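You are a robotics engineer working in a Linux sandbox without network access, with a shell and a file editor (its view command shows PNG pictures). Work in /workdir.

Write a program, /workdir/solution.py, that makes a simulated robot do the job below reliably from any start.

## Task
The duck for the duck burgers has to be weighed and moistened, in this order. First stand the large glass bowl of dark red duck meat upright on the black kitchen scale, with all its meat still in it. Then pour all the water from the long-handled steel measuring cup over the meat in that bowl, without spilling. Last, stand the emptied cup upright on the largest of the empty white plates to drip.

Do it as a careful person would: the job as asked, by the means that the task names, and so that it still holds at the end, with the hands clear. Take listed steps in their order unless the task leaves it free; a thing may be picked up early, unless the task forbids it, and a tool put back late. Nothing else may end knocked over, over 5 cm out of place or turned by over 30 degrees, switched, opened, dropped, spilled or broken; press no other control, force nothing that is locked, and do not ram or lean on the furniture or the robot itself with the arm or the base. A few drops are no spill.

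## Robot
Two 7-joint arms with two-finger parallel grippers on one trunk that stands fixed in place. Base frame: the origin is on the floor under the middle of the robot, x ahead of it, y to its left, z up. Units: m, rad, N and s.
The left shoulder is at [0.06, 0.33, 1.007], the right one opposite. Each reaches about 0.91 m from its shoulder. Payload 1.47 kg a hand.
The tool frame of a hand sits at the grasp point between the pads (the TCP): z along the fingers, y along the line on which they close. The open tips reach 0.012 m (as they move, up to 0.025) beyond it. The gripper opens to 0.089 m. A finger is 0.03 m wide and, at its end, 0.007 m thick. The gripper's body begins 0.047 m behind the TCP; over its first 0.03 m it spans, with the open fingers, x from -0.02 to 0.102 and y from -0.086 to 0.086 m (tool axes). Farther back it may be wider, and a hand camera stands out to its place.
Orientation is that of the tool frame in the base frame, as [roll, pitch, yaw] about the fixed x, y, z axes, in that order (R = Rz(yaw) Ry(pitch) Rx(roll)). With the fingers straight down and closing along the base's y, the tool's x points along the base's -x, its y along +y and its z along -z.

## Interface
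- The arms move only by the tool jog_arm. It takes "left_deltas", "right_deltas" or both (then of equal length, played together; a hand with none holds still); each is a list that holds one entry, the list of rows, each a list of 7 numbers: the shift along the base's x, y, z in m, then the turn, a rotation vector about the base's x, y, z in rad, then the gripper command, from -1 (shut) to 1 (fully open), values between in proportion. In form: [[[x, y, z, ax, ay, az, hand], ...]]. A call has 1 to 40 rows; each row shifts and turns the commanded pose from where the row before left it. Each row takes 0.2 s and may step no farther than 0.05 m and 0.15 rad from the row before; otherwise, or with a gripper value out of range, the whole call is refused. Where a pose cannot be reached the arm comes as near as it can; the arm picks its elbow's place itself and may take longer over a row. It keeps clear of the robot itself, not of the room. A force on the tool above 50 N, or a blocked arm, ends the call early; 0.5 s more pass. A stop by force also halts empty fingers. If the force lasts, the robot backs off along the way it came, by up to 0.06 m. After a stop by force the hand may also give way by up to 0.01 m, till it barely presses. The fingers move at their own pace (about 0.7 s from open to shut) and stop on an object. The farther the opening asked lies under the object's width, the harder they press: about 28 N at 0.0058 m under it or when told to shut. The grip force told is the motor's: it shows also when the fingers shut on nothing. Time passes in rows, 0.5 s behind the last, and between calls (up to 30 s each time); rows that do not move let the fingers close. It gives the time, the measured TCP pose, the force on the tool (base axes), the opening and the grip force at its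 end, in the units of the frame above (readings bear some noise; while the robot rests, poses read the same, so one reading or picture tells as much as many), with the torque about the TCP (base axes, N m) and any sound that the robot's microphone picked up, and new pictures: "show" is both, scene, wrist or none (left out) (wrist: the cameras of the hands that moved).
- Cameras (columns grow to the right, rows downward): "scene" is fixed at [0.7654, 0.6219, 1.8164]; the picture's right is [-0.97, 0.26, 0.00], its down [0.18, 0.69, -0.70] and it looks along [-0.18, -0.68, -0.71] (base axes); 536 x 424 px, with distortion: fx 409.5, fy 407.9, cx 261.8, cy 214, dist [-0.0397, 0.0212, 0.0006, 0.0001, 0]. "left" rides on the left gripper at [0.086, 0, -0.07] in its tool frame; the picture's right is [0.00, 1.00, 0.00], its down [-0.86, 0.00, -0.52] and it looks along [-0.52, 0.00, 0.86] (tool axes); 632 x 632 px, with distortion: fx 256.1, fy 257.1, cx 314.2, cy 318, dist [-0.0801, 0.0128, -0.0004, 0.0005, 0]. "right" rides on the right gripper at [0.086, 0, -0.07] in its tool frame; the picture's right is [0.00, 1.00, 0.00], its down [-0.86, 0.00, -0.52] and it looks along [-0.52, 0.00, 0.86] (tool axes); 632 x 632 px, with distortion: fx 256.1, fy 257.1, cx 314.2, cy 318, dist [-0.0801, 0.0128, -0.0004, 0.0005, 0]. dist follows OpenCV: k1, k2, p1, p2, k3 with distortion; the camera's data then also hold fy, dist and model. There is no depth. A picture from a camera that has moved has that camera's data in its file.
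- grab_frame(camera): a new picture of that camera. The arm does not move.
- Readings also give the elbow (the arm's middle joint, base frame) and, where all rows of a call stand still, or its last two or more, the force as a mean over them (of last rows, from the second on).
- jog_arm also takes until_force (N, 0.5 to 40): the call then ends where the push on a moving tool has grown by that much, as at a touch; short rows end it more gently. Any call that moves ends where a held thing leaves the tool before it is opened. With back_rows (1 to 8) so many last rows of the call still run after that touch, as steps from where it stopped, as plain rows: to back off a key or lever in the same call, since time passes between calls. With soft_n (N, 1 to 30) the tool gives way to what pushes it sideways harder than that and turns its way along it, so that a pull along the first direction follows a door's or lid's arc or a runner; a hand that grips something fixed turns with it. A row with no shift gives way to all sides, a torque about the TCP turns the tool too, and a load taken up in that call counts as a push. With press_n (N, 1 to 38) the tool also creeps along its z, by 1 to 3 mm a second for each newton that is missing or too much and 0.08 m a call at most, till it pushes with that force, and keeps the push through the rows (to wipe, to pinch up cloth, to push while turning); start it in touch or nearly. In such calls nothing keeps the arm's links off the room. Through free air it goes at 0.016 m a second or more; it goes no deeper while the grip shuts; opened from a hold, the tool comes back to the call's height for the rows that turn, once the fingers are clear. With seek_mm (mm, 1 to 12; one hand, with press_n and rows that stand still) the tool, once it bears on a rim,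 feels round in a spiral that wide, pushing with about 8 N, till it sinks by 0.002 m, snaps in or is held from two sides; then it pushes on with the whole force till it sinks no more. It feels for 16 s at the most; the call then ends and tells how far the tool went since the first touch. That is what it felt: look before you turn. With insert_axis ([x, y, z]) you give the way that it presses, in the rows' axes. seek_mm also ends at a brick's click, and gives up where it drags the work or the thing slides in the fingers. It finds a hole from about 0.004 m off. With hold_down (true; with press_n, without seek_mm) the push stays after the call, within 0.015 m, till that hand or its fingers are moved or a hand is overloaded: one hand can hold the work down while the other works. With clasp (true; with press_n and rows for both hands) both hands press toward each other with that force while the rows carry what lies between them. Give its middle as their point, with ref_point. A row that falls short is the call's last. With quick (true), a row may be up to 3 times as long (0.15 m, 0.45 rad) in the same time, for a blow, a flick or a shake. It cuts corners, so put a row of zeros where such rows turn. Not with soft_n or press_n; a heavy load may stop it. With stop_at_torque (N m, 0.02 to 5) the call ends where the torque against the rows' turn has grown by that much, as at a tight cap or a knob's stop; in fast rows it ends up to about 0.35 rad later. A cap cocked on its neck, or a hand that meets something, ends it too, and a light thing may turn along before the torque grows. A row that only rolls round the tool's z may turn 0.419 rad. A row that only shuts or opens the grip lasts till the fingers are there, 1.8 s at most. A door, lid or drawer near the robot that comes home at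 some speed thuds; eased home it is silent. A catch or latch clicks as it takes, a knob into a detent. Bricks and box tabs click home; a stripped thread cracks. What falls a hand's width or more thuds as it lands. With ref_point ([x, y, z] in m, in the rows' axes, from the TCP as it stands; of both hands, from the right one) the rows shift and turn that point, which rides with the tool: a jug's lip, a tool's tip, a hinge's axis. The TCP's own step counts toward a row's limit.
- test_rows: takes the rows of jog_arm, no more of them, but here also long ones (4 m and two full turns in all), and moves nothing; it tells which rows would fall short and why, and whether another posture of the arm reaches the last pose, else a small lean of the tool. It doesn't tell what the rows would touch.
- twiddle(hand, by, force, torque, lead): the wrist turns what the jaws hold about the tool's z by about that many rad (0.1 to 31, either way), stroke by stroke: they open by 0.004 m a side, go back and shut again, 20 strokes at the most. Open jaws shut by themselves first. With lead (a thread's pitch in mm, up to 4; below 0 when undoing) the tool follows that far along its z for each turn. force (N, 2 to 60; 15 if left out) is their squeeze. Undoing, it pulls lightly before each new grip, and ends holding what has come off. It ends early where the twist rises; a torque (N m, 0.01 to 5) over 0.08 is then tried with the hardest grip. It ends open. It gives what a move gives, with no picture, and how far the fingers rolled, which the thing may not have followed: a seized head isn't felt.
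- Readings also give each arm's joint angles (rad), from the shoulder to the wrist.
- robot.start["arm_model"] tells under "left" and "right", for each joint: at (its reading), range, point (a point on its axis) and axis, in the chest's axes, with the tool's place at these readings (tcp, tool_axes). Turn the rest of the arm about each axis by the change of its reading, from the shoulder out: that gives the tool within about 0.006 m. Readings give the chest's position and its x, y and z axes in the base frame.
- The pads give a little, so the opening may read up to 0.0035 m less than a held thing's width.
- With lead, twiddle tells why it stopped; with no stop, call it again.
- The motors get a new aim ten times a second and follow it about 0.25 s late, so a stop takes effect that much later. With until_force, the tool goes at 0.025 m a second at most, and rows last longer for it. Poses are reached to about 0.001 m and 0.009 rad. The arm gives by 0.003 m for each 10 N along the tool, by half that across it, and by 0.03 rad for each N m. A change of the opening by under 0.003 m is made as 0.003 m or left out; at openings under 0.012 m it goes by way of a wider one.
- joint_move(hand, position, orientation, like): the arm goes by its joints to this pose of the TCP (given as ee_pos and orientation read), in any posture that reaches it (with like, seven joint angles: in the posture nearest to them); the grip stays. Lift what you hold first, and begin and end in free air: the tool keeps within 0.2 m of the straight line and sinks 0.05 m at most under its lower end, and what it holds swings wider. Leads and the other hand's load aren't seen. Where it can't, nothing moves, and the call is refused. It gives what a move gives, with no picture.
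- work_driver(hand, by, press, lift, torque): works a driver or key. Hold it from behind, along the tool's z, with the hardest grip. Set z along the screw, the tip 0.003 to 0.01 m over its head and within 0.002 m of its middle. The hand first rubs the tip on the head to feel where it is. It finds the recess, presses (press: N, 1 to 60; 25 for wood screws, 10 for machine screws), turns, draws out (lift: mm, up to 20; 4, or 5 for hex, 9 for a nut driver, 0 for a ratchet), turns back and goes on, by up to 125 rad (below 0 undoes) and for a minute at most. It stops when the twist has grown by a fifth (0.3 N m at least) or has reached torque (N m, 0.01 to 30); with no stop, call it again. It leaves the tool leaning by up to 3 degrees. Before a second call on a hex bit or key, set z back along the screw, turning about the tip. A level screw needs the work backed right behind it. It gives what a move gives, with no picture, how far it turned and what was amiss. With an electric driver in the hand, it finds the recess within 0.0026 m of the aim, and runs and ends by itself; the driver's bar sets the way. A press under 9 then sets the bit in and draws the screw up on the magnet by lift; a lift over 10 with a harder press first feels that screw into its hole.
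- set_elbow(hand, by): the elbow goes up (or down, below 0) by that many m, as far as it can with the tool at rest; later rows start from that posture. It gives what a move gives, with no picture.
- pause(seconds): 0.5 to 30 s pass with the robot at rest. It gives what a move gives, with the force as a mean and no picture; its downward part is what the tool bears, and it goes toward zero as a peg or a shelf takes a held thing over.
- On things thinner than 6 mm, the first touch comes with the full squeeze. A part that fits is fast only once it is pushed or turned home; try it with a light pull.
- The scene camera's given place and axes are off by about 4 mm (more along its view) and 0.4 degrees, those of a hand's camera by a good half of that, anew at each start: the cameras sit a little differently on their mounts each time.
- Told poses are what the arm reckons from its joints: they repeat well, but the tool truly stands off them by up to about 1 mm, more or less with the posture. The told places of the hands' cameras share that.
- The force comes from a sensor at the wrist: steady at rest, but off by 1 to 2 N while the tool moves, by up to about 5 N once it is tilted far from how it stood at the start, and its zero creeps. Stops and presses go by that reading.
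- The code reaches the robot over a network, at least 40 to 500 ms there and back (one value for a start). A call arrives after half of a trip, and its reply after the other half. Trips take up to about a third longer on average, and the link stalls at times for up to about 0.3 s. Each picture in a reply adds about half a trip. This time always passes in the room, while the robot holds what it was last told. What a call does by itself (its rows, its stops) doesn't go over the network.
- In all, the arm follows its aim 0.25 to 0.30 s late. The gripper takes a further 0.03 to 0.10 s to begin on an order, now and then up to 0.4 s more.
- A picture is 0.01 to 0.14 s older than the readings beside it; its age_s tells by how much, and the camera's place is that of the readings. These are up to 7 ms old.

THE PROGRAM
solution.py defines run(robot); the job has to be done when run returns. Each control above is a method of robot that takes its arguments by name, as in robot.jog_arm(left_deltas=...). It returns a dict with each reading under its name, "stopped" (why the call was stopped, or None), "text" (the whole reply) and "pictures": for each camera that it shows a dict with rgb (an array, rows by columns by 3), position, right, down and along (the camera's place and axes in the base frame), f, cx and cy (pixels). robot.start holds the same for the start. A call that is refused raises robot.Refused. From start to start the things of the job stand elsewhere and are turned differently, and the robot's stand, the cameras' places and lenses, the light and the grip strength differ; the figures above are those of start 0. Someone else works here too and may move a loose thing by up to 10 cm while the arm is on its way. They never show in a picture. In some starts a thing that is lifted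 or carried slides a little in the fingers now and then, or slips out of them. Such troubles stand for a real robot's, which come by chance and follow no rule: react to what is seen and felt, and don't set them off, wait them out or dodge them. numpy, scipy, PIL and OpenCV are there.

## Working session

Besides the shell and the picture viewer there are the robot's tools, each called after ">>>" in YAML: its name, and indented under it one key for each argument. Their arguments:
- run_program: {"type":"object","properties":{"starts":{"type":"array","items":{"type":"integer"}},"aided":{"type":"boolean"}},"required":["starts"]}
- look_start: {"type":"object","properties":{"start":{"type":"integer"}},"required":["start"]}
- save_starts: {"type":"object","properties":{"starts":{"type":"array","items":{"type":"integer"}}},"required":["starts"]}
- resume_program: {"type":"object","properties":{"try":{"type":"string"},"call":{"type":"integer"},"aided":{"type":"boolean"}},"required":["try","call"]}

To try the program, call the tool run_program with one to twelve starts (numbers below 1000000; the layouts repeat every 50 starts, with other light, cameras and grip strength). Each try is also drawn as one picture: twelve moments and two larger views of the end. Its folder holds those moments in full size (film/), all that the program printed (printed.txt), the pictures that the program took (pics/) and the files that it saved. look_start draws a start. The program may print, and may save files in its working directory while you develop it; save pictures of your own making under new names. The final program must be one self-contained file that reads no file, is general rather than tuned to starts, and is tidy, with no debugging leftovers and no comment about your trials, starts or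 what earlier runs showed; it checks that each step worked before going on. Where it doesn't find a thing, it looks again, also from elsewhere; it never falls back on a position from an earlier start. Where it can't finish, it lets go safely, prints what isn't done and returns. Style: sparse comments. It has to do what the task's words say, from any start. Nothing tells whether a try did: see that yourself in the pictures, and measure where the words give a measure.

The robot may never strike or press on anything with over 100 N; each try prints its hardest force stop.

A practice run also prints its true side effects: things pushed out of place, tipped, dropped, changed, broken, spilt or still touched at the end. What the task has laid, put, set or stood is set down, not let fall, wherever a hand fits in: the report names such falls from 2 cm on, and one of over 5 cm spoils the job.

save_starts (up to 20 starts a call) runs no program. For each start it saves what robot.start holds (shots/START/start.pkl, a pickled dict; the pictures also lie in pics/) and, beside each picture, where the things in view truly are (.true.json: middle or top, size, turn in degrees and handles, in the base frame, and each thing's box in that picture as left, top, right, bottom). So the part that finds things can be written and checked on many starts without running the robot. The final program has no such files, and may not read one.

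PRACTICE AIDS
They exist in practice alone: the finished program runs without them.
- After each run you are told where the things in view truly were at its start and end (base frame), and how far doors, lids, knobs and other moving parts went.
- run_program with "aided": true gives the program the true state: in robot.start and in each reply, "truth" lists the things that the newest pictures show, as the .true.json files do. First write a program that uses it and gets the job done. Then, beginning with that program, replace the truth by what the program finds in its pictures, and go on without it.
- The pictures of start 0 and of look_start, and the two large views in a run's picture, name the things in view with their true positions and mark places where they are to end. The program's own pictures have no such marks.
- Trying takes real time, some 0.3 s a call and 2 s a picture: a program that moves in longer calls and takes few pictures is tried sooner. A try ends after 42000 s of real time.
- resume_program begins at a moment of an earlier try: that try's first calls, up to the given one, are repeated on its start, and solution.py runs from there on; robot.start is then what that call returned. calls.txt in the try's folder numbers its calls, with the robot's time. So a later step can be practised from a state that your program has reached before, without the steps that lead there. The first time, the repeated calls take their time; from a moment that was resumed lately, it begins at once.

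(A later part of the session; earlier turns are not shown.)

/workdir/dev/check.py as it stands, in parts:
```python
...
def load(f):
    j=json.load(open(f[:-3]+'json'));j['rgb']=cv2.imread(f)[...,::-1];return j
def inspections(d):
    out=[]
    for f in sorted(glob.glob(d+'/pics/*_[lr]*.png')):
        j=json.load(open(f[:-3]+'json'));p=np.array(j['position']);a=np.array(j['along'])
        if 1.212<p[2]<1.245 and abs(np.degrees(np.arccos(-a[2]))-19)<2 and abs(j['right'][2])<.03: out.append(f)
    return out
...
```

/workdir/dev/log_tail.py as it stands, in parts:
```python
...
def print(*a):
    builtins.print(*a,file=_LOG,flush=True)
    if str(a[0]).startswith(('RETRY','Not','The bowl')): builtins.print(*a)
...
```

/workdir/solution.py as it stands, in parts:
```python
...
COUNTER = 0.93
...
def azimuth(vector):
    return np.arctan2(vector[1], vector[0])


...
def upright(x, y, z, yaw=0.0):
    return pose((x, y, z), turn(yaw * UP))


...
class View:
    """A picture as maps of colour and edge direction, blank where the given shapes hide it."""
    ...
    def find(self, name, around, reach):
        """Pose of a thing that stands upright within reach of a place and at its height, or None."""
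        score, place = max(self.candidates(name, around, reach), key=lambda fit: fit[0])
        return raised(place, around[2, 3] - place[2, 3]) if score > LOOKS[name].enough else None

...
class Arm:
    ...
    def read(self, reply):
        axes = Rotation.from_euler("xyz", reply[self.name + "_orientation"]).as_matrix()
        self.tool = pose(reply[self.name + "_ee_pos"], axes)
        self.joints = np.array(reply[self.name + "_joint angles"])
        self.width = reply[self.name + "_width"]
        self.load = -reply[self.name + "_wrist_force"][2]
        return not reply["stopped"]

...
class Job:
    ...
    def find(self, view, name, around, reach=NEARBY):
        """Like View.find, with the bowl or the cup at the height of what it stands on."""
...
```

View /tmp/m.png

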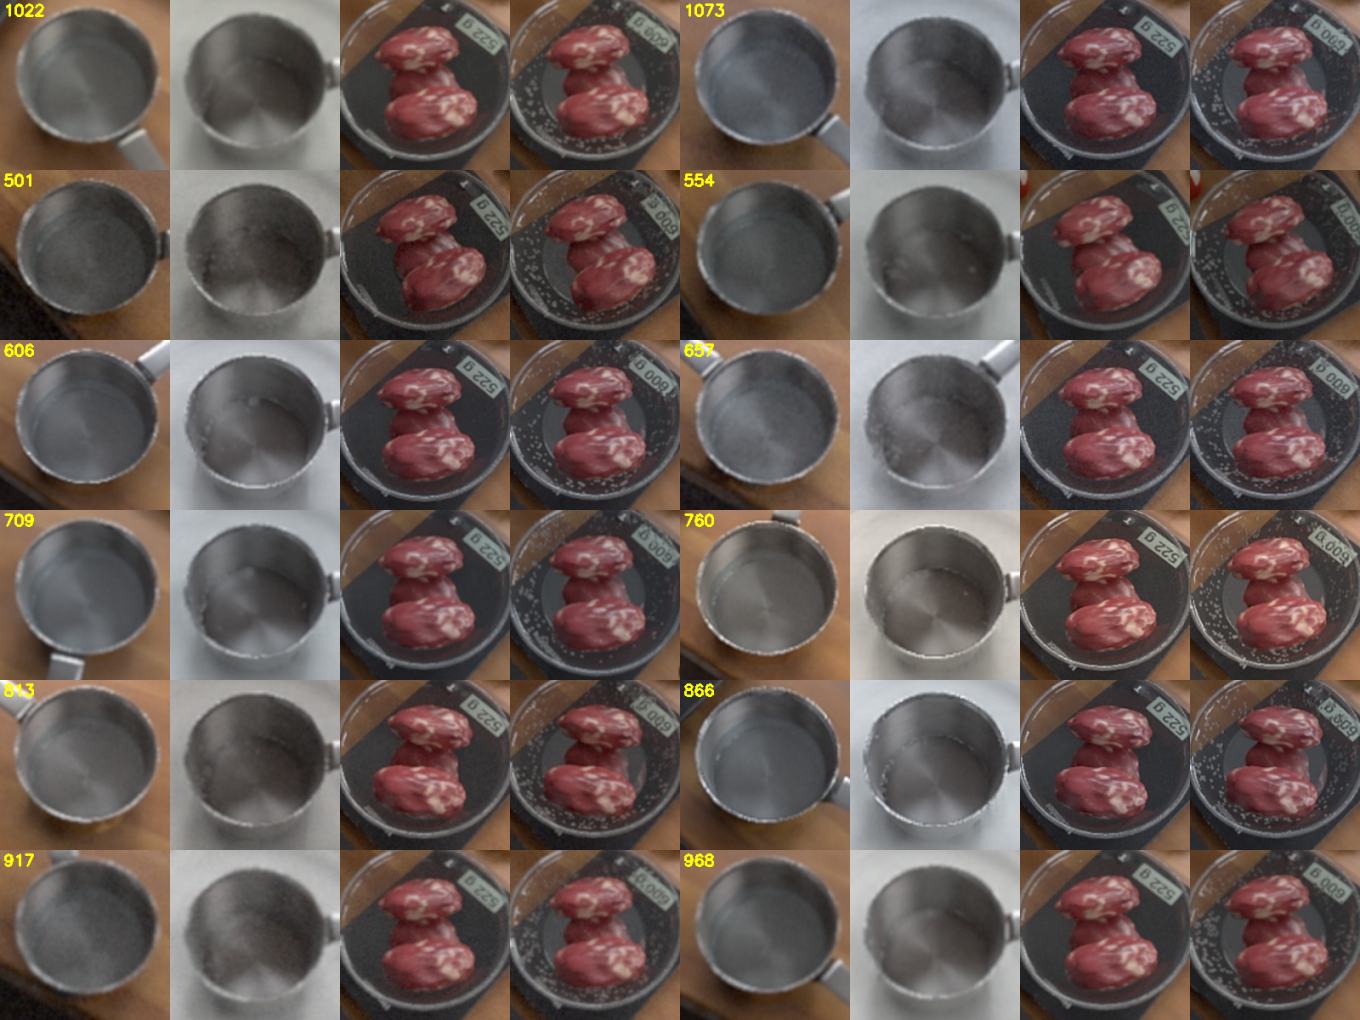

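>>> run_program:
  starts: [1125,1176,1227,1279,1331,1384,1435,1487,1542,1593,1646,1695]

```text
start 1125: the program ran to its end; ended at 353 s after 181 calls; force stops 0; side effects: none; picture: runs/033_start1125/film.png
truly, at the start (base frame, m): large glass bowl middle [0.77, -0.219, 0.968], turned 90.0 degrees; kitchen scale pan top [0.467, 0.265, 0.948], turned 90.0 degrees; measuring cup middle [0.463, -0.024, 0.956], turned 94.0 degrees; side plate top [0.631, 0.016, 0.936], turned -174.0 degrees; tomato ketchup bottle flip lid middle [0.415, 0.44, 1.13], turned to -0.0 degrees (shut 0.0, open 150.0); kitchen scale middle [0.485, 0.265, 0.939], turned 90.0 degrees; half burger wrapper middle [0.536, -0.679, 0.947], its own corners [[0.534, -0.663, 0.934], [0.544, -0.667, 0.936], [0.549, -0.711, 0.93], [0.542, -0.713, 0.93]], 39% lying open; beef burger half middle [0.539, -0.703, 0.948]; tomato ketchup bottle middle [0.415, 0.44, 1.028], turned 90.0 degrees; beef burger half middle [0.54, -0.738, 0.948]; half burger wrapper middle [0.542, -0.764, 0.946], its own corners [[0.541, -0.782, 0.93], [0.536, -0.778, 0.93], [0.533, -0.728, 0.93], [0.537, -0.728, 0.93]], 41% lying open; kitchen scale tare button middle [0.571, 0.32, 0.949], slid to -0.0 (shut 0.0, open 0.002); processor start key middle [0.726, -0.599, 1.044], slid to -0.0 (shut 0.0, open 0.002); side plate middle [0.631, 0.016, 0.94], turned -174.0 degrees; processor pulse key middle [0.744, -0.629, 1.044], slid to -0.0 (shut 0.0, open 0.002); mild mustard bottle middle [0.41, 0.54, 1.022], turned 90.0 degrees
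truly, at the end (base frame, m): large glass bowl middle [0.47, 0.265, 0.986], turned 167.0 degrees; kitchen scale pan top [0.467, 0.265, 0.948], turned 90.0 degrees; measuring cup middle [0.653, 0.052, 0.962], turned 65.0 degrees; side plate top [0.631, 0.016, 0.936], turned -174.0 degrees; tomato ketchup bottle flip lid middle [0.415, 0.44, 1.13], turned to -0.0 degrees (shut 0.0, open 150.0); duck meat piece middle [0.461, 0.232, 0.991]; duck meat piece middle [0.479, 0.298, 0.989]; tomato ketchup bottle middle [0.415, 0.44, 1.028], turned 90.0 degrees; duck meat piece middle [0.469, 0.265, 0.966]; kitchen scale middle [0.485, 0.265, 0.939], turned 90.0 degrees; kitchen scale tare button middle [0.571, 0.32, 0.949], slid to -0.0 (shut 0.0, open 0.002); mild mustard bottle middle [0.41, 0.54, 1.022], turned 90.0 degrees; bun heel middle [0.68, 0.304, 0.938]; salt shaker middle [0.41, 0.64, 0.974], turned 90.0 degrees; processor start key middle [0.726, -0.599, 1.044], slid to -0.0 (shut 0.0, open 0.002); half burger wrapper middle [0.536, -0.679, 0.947], its own corners [[0.534, -0.663, 0.934], [0.544, -0.667, 0.936], [0.549, -0.711, 0.93], [0.542, -0.713, 0.93]], 39% lying open
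truly, parts that move: tomato ketchup bottle flip lid turns from 0 (shut) to 150 (open) degrees: -0 at the start, -0 to -0 on the way, -0 at the end; kitchen scale tare button slides from 0 (shut) to 2 (open) mm: -0 at the start, -0 to -0 on the way, -0 at the end; processor start key slides from 0 (shut) to 2 (open) mm: -0 at the start, -0 to -0 on the way, -0 at the end; processor pulse key slides from 0 (shut) to 2 (open) mm: -0 at the start, -0 to -0 on the way, -0 at the end; scoop thumb lever turns from 0 (shut) to 12 (open) degrees: -0 at the start, -0 to -0 on the way, -0 at the end
The bowl is on the scale, the water is poured and the cup is on the plate.

start 1176: the program ran to its end; ended at 252 s after 154 calls; force stops 0; side effects: none; picture: runs/033_start1176/film.png
truly, at the start (base frame, m): large glass bowl middle [0.92, -0.319, 0.968], turned 90.0 degrees; kitchen scale pan top [0.617, 0.165, 0.948], turned 90.0 degrees; measuring cup middle [0.582, -0.084, 0.956], turned -15.0 degrees; side plate top [0.835, -0.092, 0.936], turned 3.0 degrees; tomato ketchup bottle flip lid middle [0.565, 0.34, 1.13], turned to -0.0 degrees (shut 0.0, open 150.0); tomato ketchup bottle middle [0.565, 0.34, 1.028], turned 90.0 degrees
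truly, at the end (base frame, m): large glass bowl middle [0.621, 0.168, 0.986], turned 145.0 degrees; kitchen scale pan top [0.617, 0.165, 0.948], turned 90.0 degrees; measuring cup middle [0.854, -0.129, 0.962], turned -69.0 degrees; side plate top [0.835, -0.092, 0.936], turned 3.0 degrees; duck meat piece middle [0.6, 0.141, 0.991]; tomato ketchup bottle flip lid middle [0.565, 0.34, 1.13], turned to -0.0 degrees (shut 0.0, open 150.0); duck meat piece middle [0.642, 0.196, 0.989]; duck meat piece middle [0.62, 0.169, 0.966]; kitchen scale middle [0.635, 0.165, 0.939], turned 90.0 degrees; tomato ketchup bottle middle [0.565, 0.34, 1.028], turned 90.0 degrees; kitchen scale tare button middle [0.721, 0.22, 0.949], slid to -0.0 (shut 0.0, open 0.002); mild mustard bottle middle [0.56, 0.44, 1.022], turned 90.0 degrees; pepper mill middle [0.56, 0.62, 1.02], turned 90.0 degrees; salt shaker middle [0.56, 0.54, 0.974], turned 90.0 degrees; bun heel middle [0.83, 0.204, 0.938]
truly, parts that move: tomato ketchup bottle flip lid turns from 0 (shut) to 150 (open) degrees: -0 at the start, -0 to -0 on the way, -0 at the end; scoop thumb lever turns from 0 (shut) to 12 (open) degrees: -0 at the start, -0 to -0 on the way, -0 at the end; kitchen scale tare button slides from 0 (shut) to 2 (open) mm: -0 at the start, -0 to -0 on the way, -0 at the end
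The bowl is on the scale, the water is poured and the cup is on the plate.

start 1227: the program ran to its end; ended at 287 s after 154 calls; force stops 0; side effects: none; picture: runs/033_start1227/film.png
truly, at the start (base frame, m): large glass bowl middle [0.778, -0.188, 0.968], turned -102.0 degrees; kitchen scale pan top [0.467, 0.265, 0.948], turned 90.0 degrees; measuring cup middle [0.458, 0.073, 0.956], turned -17.0 degrees; side plate top [0.7, 0.11, 0.936], turned 90.0 degrees; tomato ketchup bottle flip lid middle [0.415, 0.44, 1.13], turned to -0.0 degrees (shut 0.0, open 150.0); tomato ketchup bottle middle [0.415, 0.44, 1.028], turned 90.0 degrees; kitchen scale middle [0.485, 0.265, 0.939], turned 90.0 degrees; half burger wrapper middle [0.536, -0.679, 0.947], its own corners [[0.534, -0.664, 0.934], [0.544, -0.667, 0.936], [0.548, -0.711, 0.93], [0.542, -0.713, 0.93]], 39% lying open
truly, at the end (base frame, m): large glass bowl middle [0.466, 0.264, 0.986], turned -15.0 degrees; kitchen scale pan top [0.467, 0.265, 0.948], turned 90.0 degrees; measuring cup middle [0.73, 0.08, 0.962], turned -52.0 degrees; side plate top [0.7, 0.11, 0.936], turned 90.0 degrees; tomato ketchup bottle flip lid middle [0.415, 0.44, 1.13], turned to -0.0 degrees (shut 0.0, open 150.0); duck meat piece middle [0.456, 0.231, 0.989]; duck meat piece middle [0.476, 0.296, 0.991]; duck meat piece middle [0.467, 0.264, 0.966]; kitchen scale middle [0.485, 0.265, 0.939], turned 90.0 degrees; tomato ketchup bottle middle [0.415, 0.44, 1.028], turned 90.0 degrees; mild mustard bottle middle [0.41, 0.54, 1.022], turned 90.0 degrees; kitchen scale tare button middle [0.571, 0.32, 0.949], slid to -0.0 (shut 0.0, open 0.002); salt shaker middle [0.41, 0.64,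 0.974], turned 90.0 degrees; pepper mill middle [0.41, 0.72, 1.02], turned 90.0 degrees; bun heel middle [0.68, 0.304, 0.938]; side plate middle [0.7, 0.11, 0.94], turned 90.0 degrees
truly, parts that move: tomato ketchup bottle flip lid turns from 0 (shut) to 150 (open) degrees: -0 at the start, -0 to -0 on the way, -0 at the end; scoop thumb lever turns from 0 (shut) to 12 (open) degrees: -0 at the start, -0 to -0 on the way, -0 at the end; kitchen scale tare button slides from 0 (shut) to 2 (open) mm: -0 at the start, -0 to -0 on the way, -0 at the end; processor start key slides from 0 (shut) to 2 (open) mm: -0 at the start, -0 to -0 on the way, -0 at the end
The bowl is on the scale, the water is poured and the cup is on the plate.

start 1279: the program ran to its end; ended at 242 s after 144 calls; force stops 0; side effects: none; picture: runs/033_start1279/film.png
truly, at the start (base frame, m): large glass bowl middle [0.92, -0.269, 0.968], turned 90.0 degrees; kitchen scale pan top [0.617, 0.215, 0.948], turned 90.0 degrees; measuring cup middle [0.62, -0.043, 0.956], turned 162.0 degrees; side plate top [0.85, 0.06, 0.936], turned 90.0 degrees; tomato ketchup bottle flip lid middle [0.565, 0.39, 1.13], turned to -0.0 degrees (shut 0.0, open 150.0); tomato ketchup bottle middle [0.565, 0.39, 1.028], turned 90.0 degrees; kitchen scale middle [0.635, 0.215, 0.939], turned 90.0 degrees; glass herb bowl middle [0.635, -0.25, 0.958], turned 90.0 degrees
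truly, at the end (base frame, m): large glass bowl middle [0.623, 0.221, 0.986], turned 124.0 degrees; kitchen scale pan top [0.617, 0.215, 0.948], turned 90.0 degrees; measuring cup middle [0.874, 0.023, 0.962], turned -62.0 degrees; side plate top [0.85, 0.06, 0.936], turned 90.0 degrees; duck meat piece middle [0.594, 0.204, 0.991]; tomato ketchup bottle flip lid middle [0.565, 0.39, 1.13], turned to -0.0 degrees (shut 0.0, open 150.0); duck meat piece middle [0.652, 0.24, 0.989]; duck meat piece middle [0.622, 0.222, 0.966]; kitchen scale middle [0.635, 0.215, 0.939], turned 90.0 degrees; tomato ketchup bottle middle [0.565, 0.39, 1.028], turned 90.0 degrees; kitchen scale tare button middle [0.721, 0.27, 0.949], slid to -0.0 (shut 0.0, open 0.002); mild mustard bottle middle [0.56, 0.49, 1.022], turned 90.0 degrees; pepper mill middle [0.56, 0.67, 1.02], turned 90.0 degrees; salt shaker middle [0.56, 0.59, 0.974], turned 90.0 degrees; bun heel middle [0.83, 0.254, 0.938]; side plate middle [0.85, 0.06, 0.94], turned 90.0 degrees
truly, parts that move: tomato ketchup bottle flip lid turns from 0 (shut) to 150 (open) degrees: -0 at the start, -0 to -0 on the way, -0 at the end; scoop thumb lever turns from 0 (shut) to 12 (open) degrees: -0 at the start, -0 to -0 on the way, -0 at the end; kitchen scale tare button slides from 0 (shut) to 2 (open) mm: -0 at the start, -0 to -0 on the way, -0 at the end
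The bowl is on the scale, the water is poured and the cup is on the plate.

start 1331: the program ran to its end; ended at 290 s after 142 calls; force stops 0; side effects: none; picture: runs/033_start1331/film.png
truly, at the start (base frame, m): large glass bowl middle [0.922, -0.226, 0.968], turned -179.0 degrees; kitchen scale pan top [0.617, 0.215, 0.948], turned 90.0 degrees; measuring cup middle [0.619, -0.029, 0.956], turned 179.0 degrees; side plate top [0.85, 0.06, 0.936], turned 90.0 degrees; tomato ketchup bottle flip lid middle [0.565, 0.39, 1.13], turned to -0.0 degrees (shut 0.0, open 150.0); tomato ketchup bottle middle [0.565, 0.39, 1.028], turned 90.0 degrees; glass herb bowl middle [0.635, -0.25, 0.958], turned 90.0 degrees; kitchen scale middle [0.635, 0.215, 0.939], turned 90.0 degrees; mild mustard bottle middle [0.56, 0.49, 1.022], turned 90.0 degrees
truly, at the end (base frame, m): large glass bowl middle [0.621, 0.219, 0.986], turned 180.0 degrees; kitchen scale pan top [0.617, 0.215, 0.948], turned 90.0 degrees; measuring cup middle [0.875, 0.025, 0.962], turned -60.0 degrees; side plate top [0.85, 0.06, 0.936], turned 90.0 degrees; tomato ketchup bottle flip lid middle [0.565, 0.39, 1.13], turned to -0.0 degrees (shut 0.0, open 150.0); duck meat piece middle [0.621, 0.185, 0.991]; duck meat piece middle [0.623, 0.254, 0.989]; duck meat piece middle [0.62, 0.219, 0.966]; kitchen scale middle [0.635, 0.215, 0.939], turned 90.0 degrees; tomato ketchup bottle middle [0.565, 0.39, 1.028], turned 90.0 degrees; kitchen scale tare button middle [0.721, 0.27, 0.949], slid to -0.0 (shut 0.0, open 0.002); mild mustard bottle middle [0.56, 0.49, 1.022], turned 90.0 degrees; pepper mill middle [0.56, 0.67, 1.02], turned 90.0 degrees; salt shaker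 middle [0.56, 0.59, 0.974], turned 90.0 degrees; bun heel middle [0.83, 0.254, 0.938]; side plate middle [0.85, 0.06, 0.94], turned 90.0 degrees
truly, parts that move: tomato ketchup bottle flip lid turns from 0 (shut) to 150 (open) degrees: -0 at the start, -0 to -0 on the way, -0 at the end; scoop thumb lever turns from 0 (shut) to 12 (open) degrees: -0 at the start, -0 to -0 on the way, -0 at the end; kitchen scale tare button slides from 0 (shut) to 2 (open) mm: -0 at the start, -0 to -0 on the way, -0 at the end
The bowl is on the scale, the water is poured and the cup is on the plate.

start 1384: the program ran to its end; ended at 276 s after 150 calls; force stops 0; side effects: none; picture: runs/033_start1384/film.png
truly, at the start (base frame, m): large glass bowl middle [0.92, -0.269, 0.968], turned 90.0 degrees; kitchen scale pan top [0.617, 0.215, 0.948], turned 90.0 degrees; measuring cup middle [0.647, 0.024, 0.956], turned -17.0 degrees; side plate top [0.85, 0.06, 0.936], turned 90.0 degrees; tomato ketchup bottle flip lid middle [0.565, 0.39, 1.13], turned to -0.0 degrees (shut 0.0, open 150.0)
truly, at the end (base frame, m): large glass bowl middle [0.618, 0.217, 0.986], turned 126.0 degrees; kitchen scale pan top [0.617, 0.215, 0.948], turned 90.0 degrees; measuring cup middle [0.876, 0.026, 0.962], turned -60.0 degrees; side plate top [0.85, 0.06, 0.936], turned 90.0 degrees; duck meat piece middle [0.59, 0.197, 0.991]; tomato ketchup bottle flip lid middle [0.565, 0.39, 1.13], turned to -0.0 degrees (shut 0.0, open 150.0); duck meat piece middle [0.647, 0.236, 0.989]; duck meat piece middle [0.617, 0.217, 0.966]; kitchen scale middle [0.635, 0.215, 0.939], turned 90.0 degrees; tomato ketchup bottle middle [0.565, 0.39, 1.028], turned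 90.0 degrees; kitchen scale tare button middle [0.721, 0.27, 0.949], slid to -0.0 (shut 0.0, open 0.002); mild mustard bottle middle [0.56, 0.49, 1.022], turned 90.0 degrees; pepper mill middle [0.56, 0.67, 1.02], turned 90.0 degrees; salt shaker middle [0.56, 0.59, 0.974], turned 90.0 degrees; bun heel middle [0.83, 0.254, 0.938]; side plate middle [0.85, 0.06, 0.94], turned 90.0 degrees
truly, parts that move: tomato ketchup bottle flip lid turns from 0 (shut) to 150 (open) degrees: -0 at the start, -0 to -0 on the way, -0 at the end; scoop thumb lever turns from 0 (shut) to 12 (open) degrees: -0 at the start, -0 to -0 on the way, -0 at the end; kitchen scale tare button slides from 0 (shut) to 2 (open) mm: -0 at the start, -0 to -0 on the way, -0 at the end
The bowl is on the scale, the water is poured and the cup is on the plate.

start 1435: the program ran to its end; ended at 234 s after 139 calls; force stops 0; side effects: none; picture: runs/033_start1435/film.png
truly, at the start (base frame, m): large glass bowl middle [0.92, -0.319, 0.968], turned 90.0 degrees; kitchen scale pan top [0.617, 0.165, 0.948], turned 90.0 degrees; measuring cup middle [0.662, -0.072, 0.956], turned 115.0 degrees; side plate top [0.85, 0.01, 0.936], turned 90.0 degrees; tomato ketchup bottle flip lid middle [0.565, 0.34, 1.13], turned to -0.0 degrees (shut 0.0, open 150.0); tomato ketchup bottle middle [0.565, 0.34, 1.028], turned 90.0 degrees
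truly, at the end (base frame, m): large glass bowl middle [0.621, 0.166, 0.986], turned 144.0 degrees; kitchen scale pan top [0.617, 0.165, 0.948], turned 90.0 degrees; measuring cup middle [0.872, -0.029, 0.962], turned -64.0 degrees; side plate top [0.85, 0.01, 0.936], turned 90.0 degrees; duck meat piece middle [0.6, 0.139, 0.991]; tomato ketchup bottle flip lid middle [0.565, 0.34, 1.13], turned to -0.0 degrees (shut 0.0, open 150.0); duck meat piece middle [0.643, 0.192, 0.989]; duck meat piece middle [0.62, 0.166, 0.966]; kitchen scale middle [0.635, 0.165, 0.939], turned 90.0 degrees; tomato ketchup bottle middle [0.565, 0.34, 1.028], turned 90.0 degrees; kitchen scale tare button middle [0.721, 0.22, 0.949], slid to -0.0 (shut 0.0, open 0.002); mild mustard bottle middle [0.56, 0.44, 1.022], turned 90.0 degrees; pepper mill middle [0.56, 0.62, 1.02], turned 90.0 degrees; salt shaker middle [0.56, 0.54, 0.974], turned 90.0 degrees; bun heel middle [0.83, 0.205, 0.938]; side plate middle [0.85, 0.01, 0.94], turned 90.0 degrees
truly, parts that move: tomato ketchup bottle flip lid turns from 0 (shut) to 150 (open) degrees: -0 at the start, -0 to -0 on the way, -0 at the end; scoop thumb lever turns from 0 (shut) to 12 (open) degrees: -0 at the start, -0 to -0 on the way, -0 at the end; kitchen scale tare button slides from 0 (shut) to 2 (open) mm: -0 at the start, -0 to -0 on the way, -0 at the end
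The bowl is on the scale, the water is poured and the cup is on the plate.

start 1487: the program ran to its end; ended at 264 s after 151 calls; force stops 0; side effects: none; picture: runs/033_start1487/film.png
truly, at the start (base frame, m): large glass bowl middle [0.92, -0.198, 0.968], turned -177.0 degrees; kitchen scale pan top [0.617, 0.265, 0.948], turned 90.0 degrees; measuring cup middle [0.615, 0.058, 0.956], turned -33.0 degrees; side plate top [0.836, 0.054, 0.936], turned -8.0 degrees; tomato ketchup bottle flip lid middle [0.565, 0.44, 1.13], turned to -0.0 degrees (shut 0.0, open 150.0)
truly, at the end (base frame, m): large glass bowl middle [0.616, 0.267, 0.986], turned -171.0 degrees; kitchen scale pan top [0.617, 0.265, 0.948], turned 90.0 degrees; measuring cup middle [0.859, 0.019, 0.962], turned -62.0 degrees; side plate top [0.836, 0.054, 0.936], turned -8.0 degrees; duck meat piece middle [0.622, 0.233, 0.991]; tomato ketchup bottle flip lid middle [0.565, 0.44, 1.13], turned to -0.0 degrees (shut 0.0, open 150.0); duck meat piece middle [0.617, 0.301, 0.989]; duck meat piece middle [0.617, 0.266, 0.966]; kitchen scale middle [0.635, 0.265, 0.939], turned 90.0 degrees; tomato ketchup bottle middle [0.565, 0.44, 1.028], turned 90.0 degrees; kitchen scale tare button middle [0.721, 0.32, 0.949], slid to -0.0 (shut 0.0, open 0.002); mild mustard bottle middle [0.56, 0.54, 1.022], turned 90.0 degrees; bun heel middle [0.83, 0.304, 0.938]; salt shaker middle [0.56, 0.64, 0.974], turned 90.0 degrees; pepper mill middle [0.56, 0.72, 1.02], turned 90.0 degrees; side plate middle [0.836, 0.054, 0.94], turned -8.0 degrees
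truly, parts that move: tomato ketchup bottle flip lid turns from 0 (shut) to 150 (open) degrees: -0 at the start, -0 to -0 on the way, -0 at the end; scoop thumb lever turns from 0 (shut) to 12 (open) degrees: -0 at the start, -0 to -0 on the way, -0 at the end; kitchen scale tare button slides from 0 (shut) to 2 (open) mm: -0 at the start, -0 to -0 on the way, -0 at the end
The bowl is on the scale, the water is poured and the cup is on the plate.

start 1542: the program ran to its end; ended at 255 s after 150 calls; force stops 0; side effects: none; picture: runs/033_start1542/film.png
truly, at the start (base frame, m): large glass bowl middle [0.92, -0.219, 0.968], turned 90.0 degrees; kitchen scale pan top [0.617, 0.265, 0.948], turned 90.0 degrees; measuring cup middle [0.583, 0.024, 0.956], turned -48.0 degrees; side plate top [0.819, 0.001, 0.936], turned -79.0 degrees; tomato ketchup bottle flip lid middle [0.565, 0.44, 1.13], turned to -0.0 degrees (shut 0.0, open 150.0); tomato ketchup bottle middle [0.565, 0.44, 1.028], turned 90.0 degrees; kitchen scale middle [0.635, 0.265, 0.939], turned 90.0 degrees
truly, at the end (base frame, m): large glass bowl middle [0.617, 0.268, 0.986], turned 129.0 degrees; kitchen scale pan top [0.617, 0.265, 0.948], turned 90.0 degrees; measuring cup middle [0.84, -0.036, 0.962], turned -66.0 degrees; side plate top [0.819, 0.001, 0.936], turned -79.0 degrees; duck meat piece middle [0.59, 0.247, 0.991]; tomato ketchup bottle flip lid middle [0.565, 0.44, 1.13], turned to -0.0 degrees (shut 0.0, open 150.0); duck meat piece middle [0.645, 0.288, 0.989]; duck meat piece middle [0.617, 0.269, 0.966]; kitchen scale middle [0.635, 0.265, 0.939], turned 90.0 degrees; tomato ketchup bottle middle [0.565, 0.44, 1.028], turned 90.0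 degrees; kitchen scale tare button middle [0.721, 0.32, 0.949], slid to -0.0 (shut 0.0, open 0.002); mild mustard bottle middle [0.56, 0.54, 1.022], turned 90.0 degrees; bun heel middle [0.83, 0.304, 0.938]; salt shaker middle [0.56, 0.64, 0.974], turned 90.0 degrees; pepper mill middle [0.56, 0.72, 1.02], turned 90.0 degrees; side plate middle [0.819, 0.001, 0.94], turned -79.0 degrees
truly, parts that move: tomato ketchup bottle flip lid turns from 0 (shut) to 150 (open) degrees: -0 at the start, -0 to -0 on the way, -0 at the end; scoop thumb lever turns from 0 (shut) to 12 (open) degrees: -0 at the start, -0 to -0 on the way, -0 at the end; kitchen scale tare button slides from 0 (shut) to 2 (open) mm: -0 at the start, -0 to -0 on the way, -0 at the end
The bowl is on the scale, the water is poured and the cup is on the plate.

start 1593: the program ran to its end; ended at 261 s after 150 calls; force stops 0; side effects: none; picture: runs/033_start1593/film.png
truly, at the start (base frame, m): large glass bowl middle [0.92, -0.319, 0.968], turned 90.0 degrees; kitchen scale pan top [0.617, 0.165, 0.948], turned 90.0 degrees; measuring cup middle [0.582, -0.098, 0.956], turned 77.0 degrees; side plate top [0.793, -0.1, 0.936], turned -5.0 degrees; tomato ketchup bottle flip lid middle [0.565, 0.34, 1.13], turned to -0.0 degrees (shut 0.0, open 150.0); tomato ketchup bottle middle [0.565, 0.34, 1.028], turned 90.0 degrees; kitchen scale middle [0.635, 0.165, 0.939], turned 90.0 degrees; mild mustard bottle middle [0.56, 0.44, 1.022], turned 90.0 degrees; kitchen scale tare button middle [0.721, 0.22, 0.949], slid to -0.0 (shut 0.0, open 0.002)
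truly, at the end (base frame, m): large glass bowl middle [0.62, 0.163, 0.986], turned 144.0 degrees; kitchen scale pan top [0.617, 0.165, 0.948], turned 90.0 degrees; measuring cup middle [0.811, -0.141, 0.962], turned -70.0 degrees; side plate top [0.793, -0.1, 0.936], turned -5.0 degrees; duck meat piece middle [0.599, 0.136, 0.991]; tomato ketchup bottle flip lid middle [0.565, 0.34, 1.13], turned to -0.0 degrees (shut 0.0, open 150.0); duck meat piece middle [0.641, 0.19, 0.989]; duck meat piece middle [0.619, 0.163, 0.966]; kitchen scale middle [0.635, 0.165, 0.939], turned 90.0 degrees; tomato ketchup bottle middle [0.565, 0.34, 1.028], turned 90.0 degrees; kitchen scale tare button middle [0.721, 0.22, 0.949], slid to -0.0 (shut 0.0, open 0.002); mild mustard bottle middle [0.56, 0.44, 1.022], turned 90.0 degrees; pepper mill middle [0.56, 0.62, 1.02], turned 90.0 degrees; salt shaker middle [0.56, 0.54, 0.974], turned 90.0 degrees; bun heel middle [0.83, 0.204, 0.938]; side plate middle [0.793, -0.1, 0.94], turned -5.0 degrees
truly, parts that move: tomato ketchup bottle flip lid turns from 0 (shut) to 150 (open) degrees: -0 at the start, -0 to -0 on the way, -0 at the end; kitchen scale tare button slides from 0 (shut) to 2 (open) mm: -0 at the start, -0 to -0 on the way, -0 at the end; scoop thumb lever turns from 0 (shut) to 12 (open) degrees: -0 at the start, -0 to -0 on the way, -0 at the end
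The bowl is on the scale, the water is poured and the cup is on the plate.

start 1646: the program ran to its end; ended at 262 s after 155 calls; force stops 0; side effects: none; picture: runs/033_start1646/film.png
truly, at the start (base frame, m): large glass bowl middle [0.77, -0.219, 0.968], turned 90.0 degrees; kitchen scale pan top [0.467, 0.265, 0.948], turned 90.0 degrees; measuring cup middle [0.479, 0.059, 0.956], turned 40.0 degrees; side plate top [0.7, 0.11, 0.936], turned 90.0 degrees; tomato ketchup bottle flip lid middle [0.415, 0.44, 1.13], turned to -0.0 degrees (shut 0.0, open 150.0); tomato ketchup bottle middle [0.415, 0.44, 1.028], turned 90.0 degrees; kitchen scale middle [0.485, 0.265, 0.939], turned 90.0 degrees
truly, at the end (base frame, m): large glass bowl middle [0.471, 0.266, 0.986], turned 170.0 degrees; kitchen scale pan top [0.467, 0.265, 0.948], turned 90.0 degrees; measuring cup middle [0.728, 0.076, 0.962], turned -55.0 degrees; side plate top [0.7, 0.11, 0.936], turned 90.0 degrees; tomato ketchup bottle flip lid middle [0.415, 0.44, 1.13], turned to -0.0 degrees (shut 0.0, open 150.0); duck meat piece middle [0.466, 0.232, 0.991]; duck meat piece middle [0.48, 0.299, 0.989]; duck meat piece middle [0.471, 0.265, 0.966]; kitchen scale middle [0.485, 0.265, 0.939], turned 90.0 degrees; tomato ketchup bottle middle [0.415, 0.44, 1.028], turned 90.0 degrees; mild mustard bottle middle [0.41, 0.54, 1.022], turned 90.0 degrees; kitchen scale tare button middle [0.571, 0.32, 0.949], slid to -0.0 (shut 0.0, open 0.002); salt shaker middle [0.41, 0.64, 0.974], turned 90.0 degrees; pepper mill middle [0.41, 0.72, 1.02], turned 90.0 degrees; bun heel middle [0.68, 0.304, 0.938]; side plate middle [0.7, 0.11, 0.94], turned 90.0 degrees
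truly, parts that move: tomato ketchup bottle flip lid turns from 0 (shut) to 150 (open) degrees: -0 at the start, -0 to -0 on the way, -0 at the end; scoop thumb lever turns from 0 (shut) to 12 (open) degrees: -0 at the start, -0 to -0 on the way, -0 at the end; kitchen scale tare button slides from 0 (shut) to 2 (open) mm: -0 at the start, -0 to -0 on the way, -0 at the end
The bowl is on the scale, the water is poured and the cup is on the plate.

start 1695: the program ran to its end; ended at 269 s after 153 calls; force stops 0; side effects: none; picture: runs/033_start1695/film.png
truly, at the start (base frame, m): large glass bowl middle [0.92, -0.219, 0.968], turned 90.0 degrees; kitchen scale pan top [0.617, 0.265, 0.948], turned 90.0 degrees; measuring cup middle [0.648, -0.007, 0.956], turned 0.0 degrees; side plate top [0.85, 0.11, 0.936], turned 90.0 degrees; tomato ketchup bottle flip lid middle [0.565, 0.44, 1.13], turned to -0.0 degrees (shut 0.0, open 150.0)
truly, at the end (base frame, m): large glass bowl middle [0.619, 0.271, 0.986], turned 129.0 degrees; kitchen scale pan top [0.617, 0.265, 0.948], turned 90.0 degrees; measuring cup middle [0.878, 0.076, 0.962], turned -55.0 degrees; side plate top [0.85, 0.11, 0.936], turned 90.0 degrees; tomato ketchup bottle flip lid middle [0.565, 0.44, 1.13], turned to -0.0 degrees (shut 0.0, open 150.0); duck meat piece middle [0.592, 0.25, 0.991]; tomato ketchup bottle middle [0.565, 0.44, 1.028], turned 90.0 degrees; duck meat piece middle [0.647, 0.291, 0.989]; duck meat piece middle [0.618, 0.271, 0.966]; kitchen scale middle [0.635, 0.265, 0.939], turned 90.0 degrees; kitchen scale tare button middle [0.721, 0.32, 0.949], slid to -0.0 (shut 0.0, open 0.002); mild mustard bottle middle [0.56, 0.54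, 1.022], turned 90.0 degrees; bun heel middle [0.83, 0.304, 0.938]
truly, parts that move: tomato ketchup bottle flip lid turns from 0 (shut) to 150 (open) degrees: -0 at the start, -0 to -0 on the way, -0 at the end; scoop thumb lever turns from 0 (shut) to 12 (open) degrees: -0 at the start, -0 to -0 on the way, -0 at the end; kitchen scale tare button slides from 0 (shut) to 2 (open) mm: -0 at the start, -0 to -0 on the way, -0 at the end
The bowl is on the scale, the water is poured and the cup is on the plate.
```

```bash
cd /workdir && cmp solution.py old/solution_031.py && echo same && python3 dev/check.py runs/033_* && python3 -c "
import cv2;m=cv2.imread('/tmp/m.png');cv2.imwrite('/tmp/m.png',cv2.resize(m,None,fx=.85,fy=.85,interpolation=cv2.INTER_AREA))"; cat > dev/seq.py <<'EOF'
import sys,glob
src=open('/workdir/dev/check.py').read().split('rows=[]')[0];exec(src)
for d in sorted(glob.glob('/workdir/runs/03[123]_*')):
    o=[]
    for f in inspections(d):
        j=load(f);v=View(j);p=np.array(j['position']);a=np.array(j['along']);c=p+a*(COUNTER-p[2])/a[2]
        for n in('bowl','cup','plate'):
            pl=v.find(n,upright(*c[:2],COUNTER),.05)
            if pl is not None: o.append((n[0],f.split('/')[-1][:5],pl));break
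    s=''.join(x[0] for x in o)
    if s in('bbccpccb','bbcpccb'): continue
    print(d.split('start')[-1],s,' '.join(f"{n}{f}({p[0,3]:.2f},{p[1,3]:.2f},{np.degrees(azimuth(p[:3,0])):.0f})" for n,f,p in o if n!='p'))
EOF
python3 dev/seq.py
```

```text
same
200 bbccccpcccbb b017_r(0.92,-0.27,0) b048_r(0.63,0.22,0) c050_r(0.54,-0.02,80) c051_r(0.54,-0.02,80) c075_r(0.53,-0.01,-89) c076_r(0.53,-0.01,-88) c133_r(0.54,-0.01,-88) c165_r(0.81,-0.00,-60) c166_r(0.81,-0.00,-60) b173_r(0.63,0.22,0) b174_r(0.62,0.22,0)
211 bbccccpcccbb b017_r(0.92,-0.20,0) b048_r(0.63,0.27,0) c051_r(0.68,-0.01,112) c052_r(0.68,-0.01,112) c074_r(0.69,-0.01,-119) c075_r(0.69,-0.01,-118) c125_r(0.69,-0.02,-118) c160_l(0.85,0.11,-55) c161_l(0.85,0.11,-55) b164_l(0.62,0.27,0) b165_l(0.62,0.27,0)
236 bbccccpcccbb b017_r(0.92,-0.22,0) b049_r(0.62,0.27,0) c051_r(0.61,-0.06,-6) c052_r(0.61,-0.06,-6) c083_l(0.62,-0.01,-83) c084_l(0.62,-0.01,-83) c147_r(0.62,-0.01,-82) c181_l(0.85,0.11,-55) c182_l(0.85,0.11,-55) b184_l(0.62,0.27,0) b185_l(0.62,0.27,0)
244 bbccpcpcccbb b016_r(0.93,-0.16,0) b051_r(0.62,0.28,0) c053_r(0.66,0.03,-128) c054_r(0.66,0.03,-128) c109_r(0.66,0.03,-119) c137_l(0.66,0.05,-125) c165_l(0.85,0.10,-56) c166_l(0.85,0.10,-56) b172_l(0.62,0.27,0) b173_l(0.62,0.27,0)
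305 bbccpcccbb b016_r(0.77,-0.22,0) b047_r(0.48,0.26,0) c049_r(0.44,0.00,-103) c050_r(0.44,0.00,-103) c112_r(0.44,0.00,-98) c145_r(0.71,0.11,-52) c146_r(0.71,0.11,-52) b153_r(0.48,0.26,0) b154_r(0.48,0.26,0)
319 bbccccpcccbb b016_r(0.92,-0.32,0) b048_r(0.62,0.17,0) c050_r(0.69,0.01,-98) c051_r(0.69,0.01,-98) c074_r(0.69,-0.02,-89) c075_r(0.69,-0.02,-89) c131_r(0.69,-0.01,-87) c158_r(0.85,0.02,-61) c159_r(0.85,0.02,-61) b162_r(0.62,0.17,0) b163_r(0.62,0.17,0)
324 bbccccpcccbb b015_r(0.92,-0.27,0) b045_r(0.62,0.22,0) c048_r(0.58,-0.10,50) c049_r(0.58,-0.10,50) c076_r(0.58,-0.06,-89) c077_r(0.58,-0.06,-89) c135_r(0.58,-0.06,-78) c167_r(0.84,-0.05,-67) c168_r(0.84,-0.05,-67) b175_r(0.63,0.22,0) b176_r(0.62,0.22,0)
347 bbccccpcccbb b016_r(0.77,-0.22,0) b048_r(0.47,0.27,0) c050_r(0.47,-0.04,123) c051_r(0.47,-0.04,122) c073_r(0.47,-0.03,-111) c074_r(0.47,-0.03,-111) c129_r(0.47,-0.04,-114) c161_r(0.71,0.11,-53) c162_r(0.71,0.11,-53) b169_r(0.47,0.27,0) b170_r(0.47,0.27,0)
402 bbccccpcccbb b017_r(0.78,-0.17,0) b048_r(0.46,0.26,0) c050_r(0.43,-0.00,51) c051_r(0.43,-0.00,51) c081_l(0.43,-0.01,-89) c082_l(0.43,-0.01,-89) c142_r(0.42,-0.00,-89) c178_r(0.66,0.04,-57) c179_r(0.66,0.04,-57) b181_r(0.45,0.28,0) b182_r(0.45,0.28,0)
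412 bbccccpcccbb b016_r(0.92,-0.26,0) b047_r(0.62,0.22,0) c049_r(0.64,-0.07,92) c050_r(0.64,-0.07,92) c072_r(0.64,-0.07,-112) c073_r(0.64,-0.07,-112) c128_r(0.64,-0.06,-111) c159_r(0.86,0.07,-61) c160_r(0.86,0.07,-61) b162_r(0.62,0.22,0) b163_r(0.62,0.22,0)
433 bbccccpcpcccbb b016_r(0.92,-0.17,0) b048_r(0.62,0.33,0) c050_r(0.60,0.05,-135) c051_r(0.60,0.05,-135) c072_r(0.60,0.05,-80) c073_r(0.60,0.05,-80) c133_r(0.59,0.05,-92) c163_r(0.59,0.05,-66) c194_r(0.79,0.08,-55) c196_r(0.79,0.08,-55) b198_r(0.62,0.33,0) b199_r(0.62,0.33,0)
440 bbccccpcccbb b017_r(0.92,-0.27,0) b050_r(0.62,0.22,0) c052_r(0.56,0.07,-3) c053_r(0.56,0.07,-3) c084_l(0.56,0.04,-77) c085_l(0.56,0.04,-77) c148_r(0.55,0.04,-75) c180_r(0.81,-0.03,-67) c181_r(0.81,-0.03,-67) b187_r(0.62,0.22,0) b188_r(0.62,0.22,0)
1022 bbccccpccccbb b017_r(0.92,-0.32,0) b049_r(0.62,0.16,0) c051_r(0.64,0.01,-117) c052_r(0.64,0.01,-117) c074_r(0.64,-0.02,-91) c075_r(0.64,-0.02,-91) c131_r(0.65,-0.08,-91) c133_r(0.65,-0.08,-91) c166_r(0.85,0.01,-63) c167_r(0.85,0.01,-63) b169_r(0.62,0.17,0) b170_r(0.62,0.17,0)
1073 bbccpcccbb b016_r(0.93,-0.32,0) b047_r(0.63,0.17,0) c049_r(0.58,-0.09,-107) c050_r(0.58,-0.09,-107) c107_r(0.58,-0.09,-106) c140_r(0.81,-0.11,-69) c141_r(0.81,-0.11,-69) b148_r(0.62,0.17,0) b149_r(0.62,0.17,0)
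501 bbccccpcccbb b017_r(0.77,-0.22,0) b048_r(0.48,0.27,0) c050_r(0.39,0.04,-42) c051_r(0.39,0.04,-42) c081_l(0.39,0.04,-85) c082_l(0.39,0.04,-84) c141_r(0.39,0.04,-86) c174_r(0.71,0.11,-51) c175_r(0.71,0.11,-51) b181_r(0.47,0.26,0) b182_r(0.47,0.26,0)
554 bbccccpcccbb b017_r(0.77,-0.12,0) b048_r(0.46,0.37,0) c050_r(0.41,0.14,-7) c051_r(0.41,0.14,-7) c082_l(0.41,0.14,-64) c083_l(0.41,0.14,-64) c145_r(0.40,0.14,-62) c176_r(0.68,0.07,-54) c177_r(0.68,0.07,-55) b184_r(0.46,0.37,0) b185_r(0.46,0.37,0)
606 bbccccpcccbb b016_r(0.92,-0.27,0) b049_r(0.63,0.22,0) c051_r(0.55,0.00,-16) c052_r(0.55,0.00,-16) c084_l(0.55,-0.00,-84) c086_l(0.55,-0.00,-84) c148_r(0.56,-0.00,-91) c180_r(0.82,-0.06,-67) c182_r(0.82,-0.06,-67) b188_r(0.62,0.22,0) b189_r(0.63,0.21,0)
657 bbccccpcpcccbb b016_r(0.92,-0.27,0) b049_r(0.63,0.22,0) c051_r(0.55,-0.06,76) c052_r(0.55,-0.06,76) c076_r(0.55,-0.05,-92) c077_r(0.55,-0.05,-92) c137_r(0.55,-0.05,-88) c171_r(0.55,-0.05,-68) c202_r(0.85,-0.05,-27) c203_r(0.85,-0.05,-27) b205_r(0.62,0.22,0) b206_r(0.63,0.22,0)
709 bbccccpcpcccbb b016_r(0.92,-0.27,0) b049_r(0.62,0.22,0) c051_r(0.63,-0.01,-165) c052_r(0.63,-0.01,-164) c074_r(0.63,-0.01,-90) c075_r(0.63,-0.01,-90) c130_r(0.63,-0.01,-88) c146_r(0.69,0.03,-84) c173_r(0.84,-0.03,-68) c175_r(0.84,-0.03,-68) b177_r(0.62,0.22,0) b178_r(0.62,0.22,0)
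760 bbccccccpcccbb b017_r(0.92,-0.32,0) b049_r(0.62,0.17,0) c052_r(0.55,-0.01,18) c053_r(0.55,-0.01,18) c087_l(0.55,0.00,-52) c088_l(0.55,0.00,-52) c108_l(0.55,0.01,-86) c109_l(0.55,0.01,-86) c170_r(0.55,0.00,-92) c201_r(0.83,-0.10,-71) c202_r(0.83,-0.10,-71) b209_r(0.62,0.17,0) b210_r(0.62,0.17,0)
813 bbccccpcccbb b017_r(0.92,-0.27,0) b049_r(0.62,0.22,0) c051_r(0.59,-0.12,73) c052_r(0.59,-0.12,73) c074_r(0.59,-0.12,-112) c075_r(0.59,-0.12,-112) c130_r(0.59,-0.12,-112) c163_r(0.82,-0.01,-66) c164_r(0.82,-0.01,-66) b170_r(0.61,0.20,0) b171_r(0.61,0.20,0)
866 bbccpcccbb b016_r(0.92,-0.22,0) b048_r(0.62,0.27,0) c050_r(0.57,0.11,-77) c051_r(0.57,0.11,-77) c108_r(0.57,0.11,-78) c137_r(0.79,0.06,-61) c138_r(0.79,0.06,-61) b144_r(0.62,0.27,0) b145_r(0.61,0.27,0)
917 bbccccpcccbb b016_r(0.92,-0.27,0) b049_r(0.63,0.22,0) c051_r(0.54,-0.05,46) c052_r(0.54,-0.05,46) c084_l(0.54,-0.05,-95) c085_l(0.54,-0.05,-95) c149_r(0.54,-0.05,-93) c181_r(0.84,0.01,-63) c182_r(0.84,0.01,-63) b189_r(0.62,0.22,0) b190_r(0.63,0.22,0)
968 bbccpcccbb b016_r(0.92,-0.32,0) b047_r(0.63,0.16,0) c050_r(0.56,-0.08,-103) c051_r(0.56,-0.08,-103) c114_r(0.56,-0.08,-103) c147_r(0.81,-0.08,-69) c148_r(0.81,-0.08,-69) b155_r(0.62,0.17,0) b156_r(0.62,0.17,0)
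1125 bbccbbccpcpcccbb b018_r(0.77,-0.22,0) b050_r(0.48,0.28,0) c052_r(0.46,-0.07,92) c053_r(0.46,-0.07,92) b096_r(0.47,0.26,0) b098_r(0.48,0.26,0) c102_r(0.46,-0.07,91) c103_r(0.47,-0.07,91) c165_l(0.47,-0.07,104) c178_l(0.46,0.03,107) c210_l(0.64,0.01,65) c211_l(0.64,0.01,65) b213_l(0.47,0.26,0) b214_l(0.47,0.26,0)
1176 bbccccpcccbb b015_r(0.92,-0.32,0) b046_r(0.63,0.17,0) c048_r(0.54,-0.07,-14) c049_r(0.54,-0.07,-14) c078_l(0.54,-0.07,-90) c079_l(0.54,-0.07,-90) c141_r(0.54,-0.07,-89) c173_r(0.84,-0.09,-69) c174_r(0.84,-0.09,-69) b181_r(0.62,0.18,0) b182_r(0.62,0.18,0)
1227 bbccccpcccbb b016_r(0.78,-0.19,0) b048_r(0.47,0.28,0) c050_r(0.42,0.09,-16) c051_r(0.42,0.09,-16) c082_l(0.42,0.08,-78) c084_l(0.42,0.08,-78) c146_r(0.42,0.08,-87) c178_r(0.70,0.11,-50) c179_r(0.70,0.11,-50) b186_r(0.48,0.28,0) b187_r(0.47,0.28,0)
1279 bccccpcccbb b016_r(0.92,-0.27,0) c052_r(0.66,-0.06,162) c053_r(0.66,-0.06,162) c075_r(0.66,-0.06,-97) c076_r(0.66,-0.06,-96) c137_r(0.66,-0.06,-105) c168_r(0.86,0.06,-62) c169_r(0.86,0.06,-62) b171_r(0.63,0.22,0) b172_r(0.63,0.22,0)
1331 bbccccpcccbb b018_r(0.92,-0.23,0) b051_r(0.62,0.22,0) c053_r(0.66,-0.03,179) c054_r(0.66,-0.03,179) c076_r(0.66,-0.03,-88) c077_r(0.66,-0.03,-88) c136_r(0.66,-0.03,-88) c168_r(0.86,0.06,-60) c169_r(0.86,0.06,-60) b171_r(0.62,0.22,0) b172_r(0.62,0.22,0)
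1384 bbccccpcccbb b016_r(0.92,-0.27,0) b048_r(0.62,0.22,0) c051_r(0.60,0.04,-15) c052_r(0.60,0.04,-15) c083_l(0.60,0.04,-84) c084_l(0.60,0.04,-84) c147_r(0.61,0.04,-81) c178_r(0.86,0.07,-59) c179_r(0.86,0.07,-59) b181_r(0.62,0.22,0) b182_r(0.62,0.22,0)
1435 bbccccpcccbb b016_r(0.92,-0.32,0) b047_r(0.62,0.17,0) c049_r(0.68,-0.11,113) c050_r(0.68,-0.11,113) c072_r(0.68,-0.11,-102) c073_r(0.68,-0.11,-102) c128_r(0.68,-0.12,-103) c160_r(0.86,0.01,-64) c161_r(0.86,0.01,-64) b163_r(0.62,0.17,0) b164_r(0.62,0.17,0)
1487 bbccccpcccbb b016_r(0.92,-0.20,0) b047_r(0.62,0.27,0) c049_r(0.58,0.08,-32) c050_r(0.58,0.08,-32) c080_l(0.58,0.08,-77) c081_l(0.58,0.08,-77) c144_r(0.58,0.08,-76) c176_r(0.84,0.06,-61) c177_r(0.84,0.06,-61) b179_r(0.62,0.26,0) b180_r(0.62,0.27,0)
1542 bbccccpcccbb b016_r(0.92,-0.22,0) b047_r(0.62,0.27,0) c049_r(0.55,0.06,-47) c050_r(0.55,0.06,-49) c080_l(0.56,0.06,-78) c082_l(0.56,0.06,-79) c144_r(0.56,0.06,-77) c175_r(0.82,0.01,-65) c176_r(0.82,0.01,-65) b179_r(0.61,0.27,0) b180_r(0.61,0.27,0)
1593 bccccpcccbb b017_r(0.92,-0.32,0) c050_r(0.57,-0.14,75) c051_r(0.57,-0.14,75) c075_r(0.57,-0.14,-102) c076_r(0.57,-0.14,-102) c136_r(0.57,-0.14,-102) c168_r(0.80,-0.10,-70) c169_r(0.80,-0.10,-70) b176_r(0.63,0.16,0) b177_r(0.63,0.16,0)
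1646 bbccccpcccbb b016_r(0.77,-0.22,0) b047_r(0.48,0.27,0) c049_r(0.45,0.03,38) c050_r(0.45,0.03,38) c080_l(0.45,0.04,-78) c081_l(0.45,0.04,-78) c144_r(0.45,0.03,-75) c175_r(0.71,0.11,-56) c176_r(0.71,0.11,-55) b183_r(0.48,0.27,0) b184_r(0.48,0.27,0)
1695 bbccccpcccbb b016_r(0.92,-0.22,0) b046_r(0.62,0.27,0) c049_r(0.61,-0.01,0) c050_r(0.61,-0.01,0) c080_l(0.61,-0.01,-84) c081_l(0.61,-0.01,-84) c144_r(0.61,-0.01,-87) c179_l(0.86,0.11,-55) c180_l(0.86,0.11,-55) b182_l(0.62,0.27,0) b183_l(0.62,0.27,0)
```

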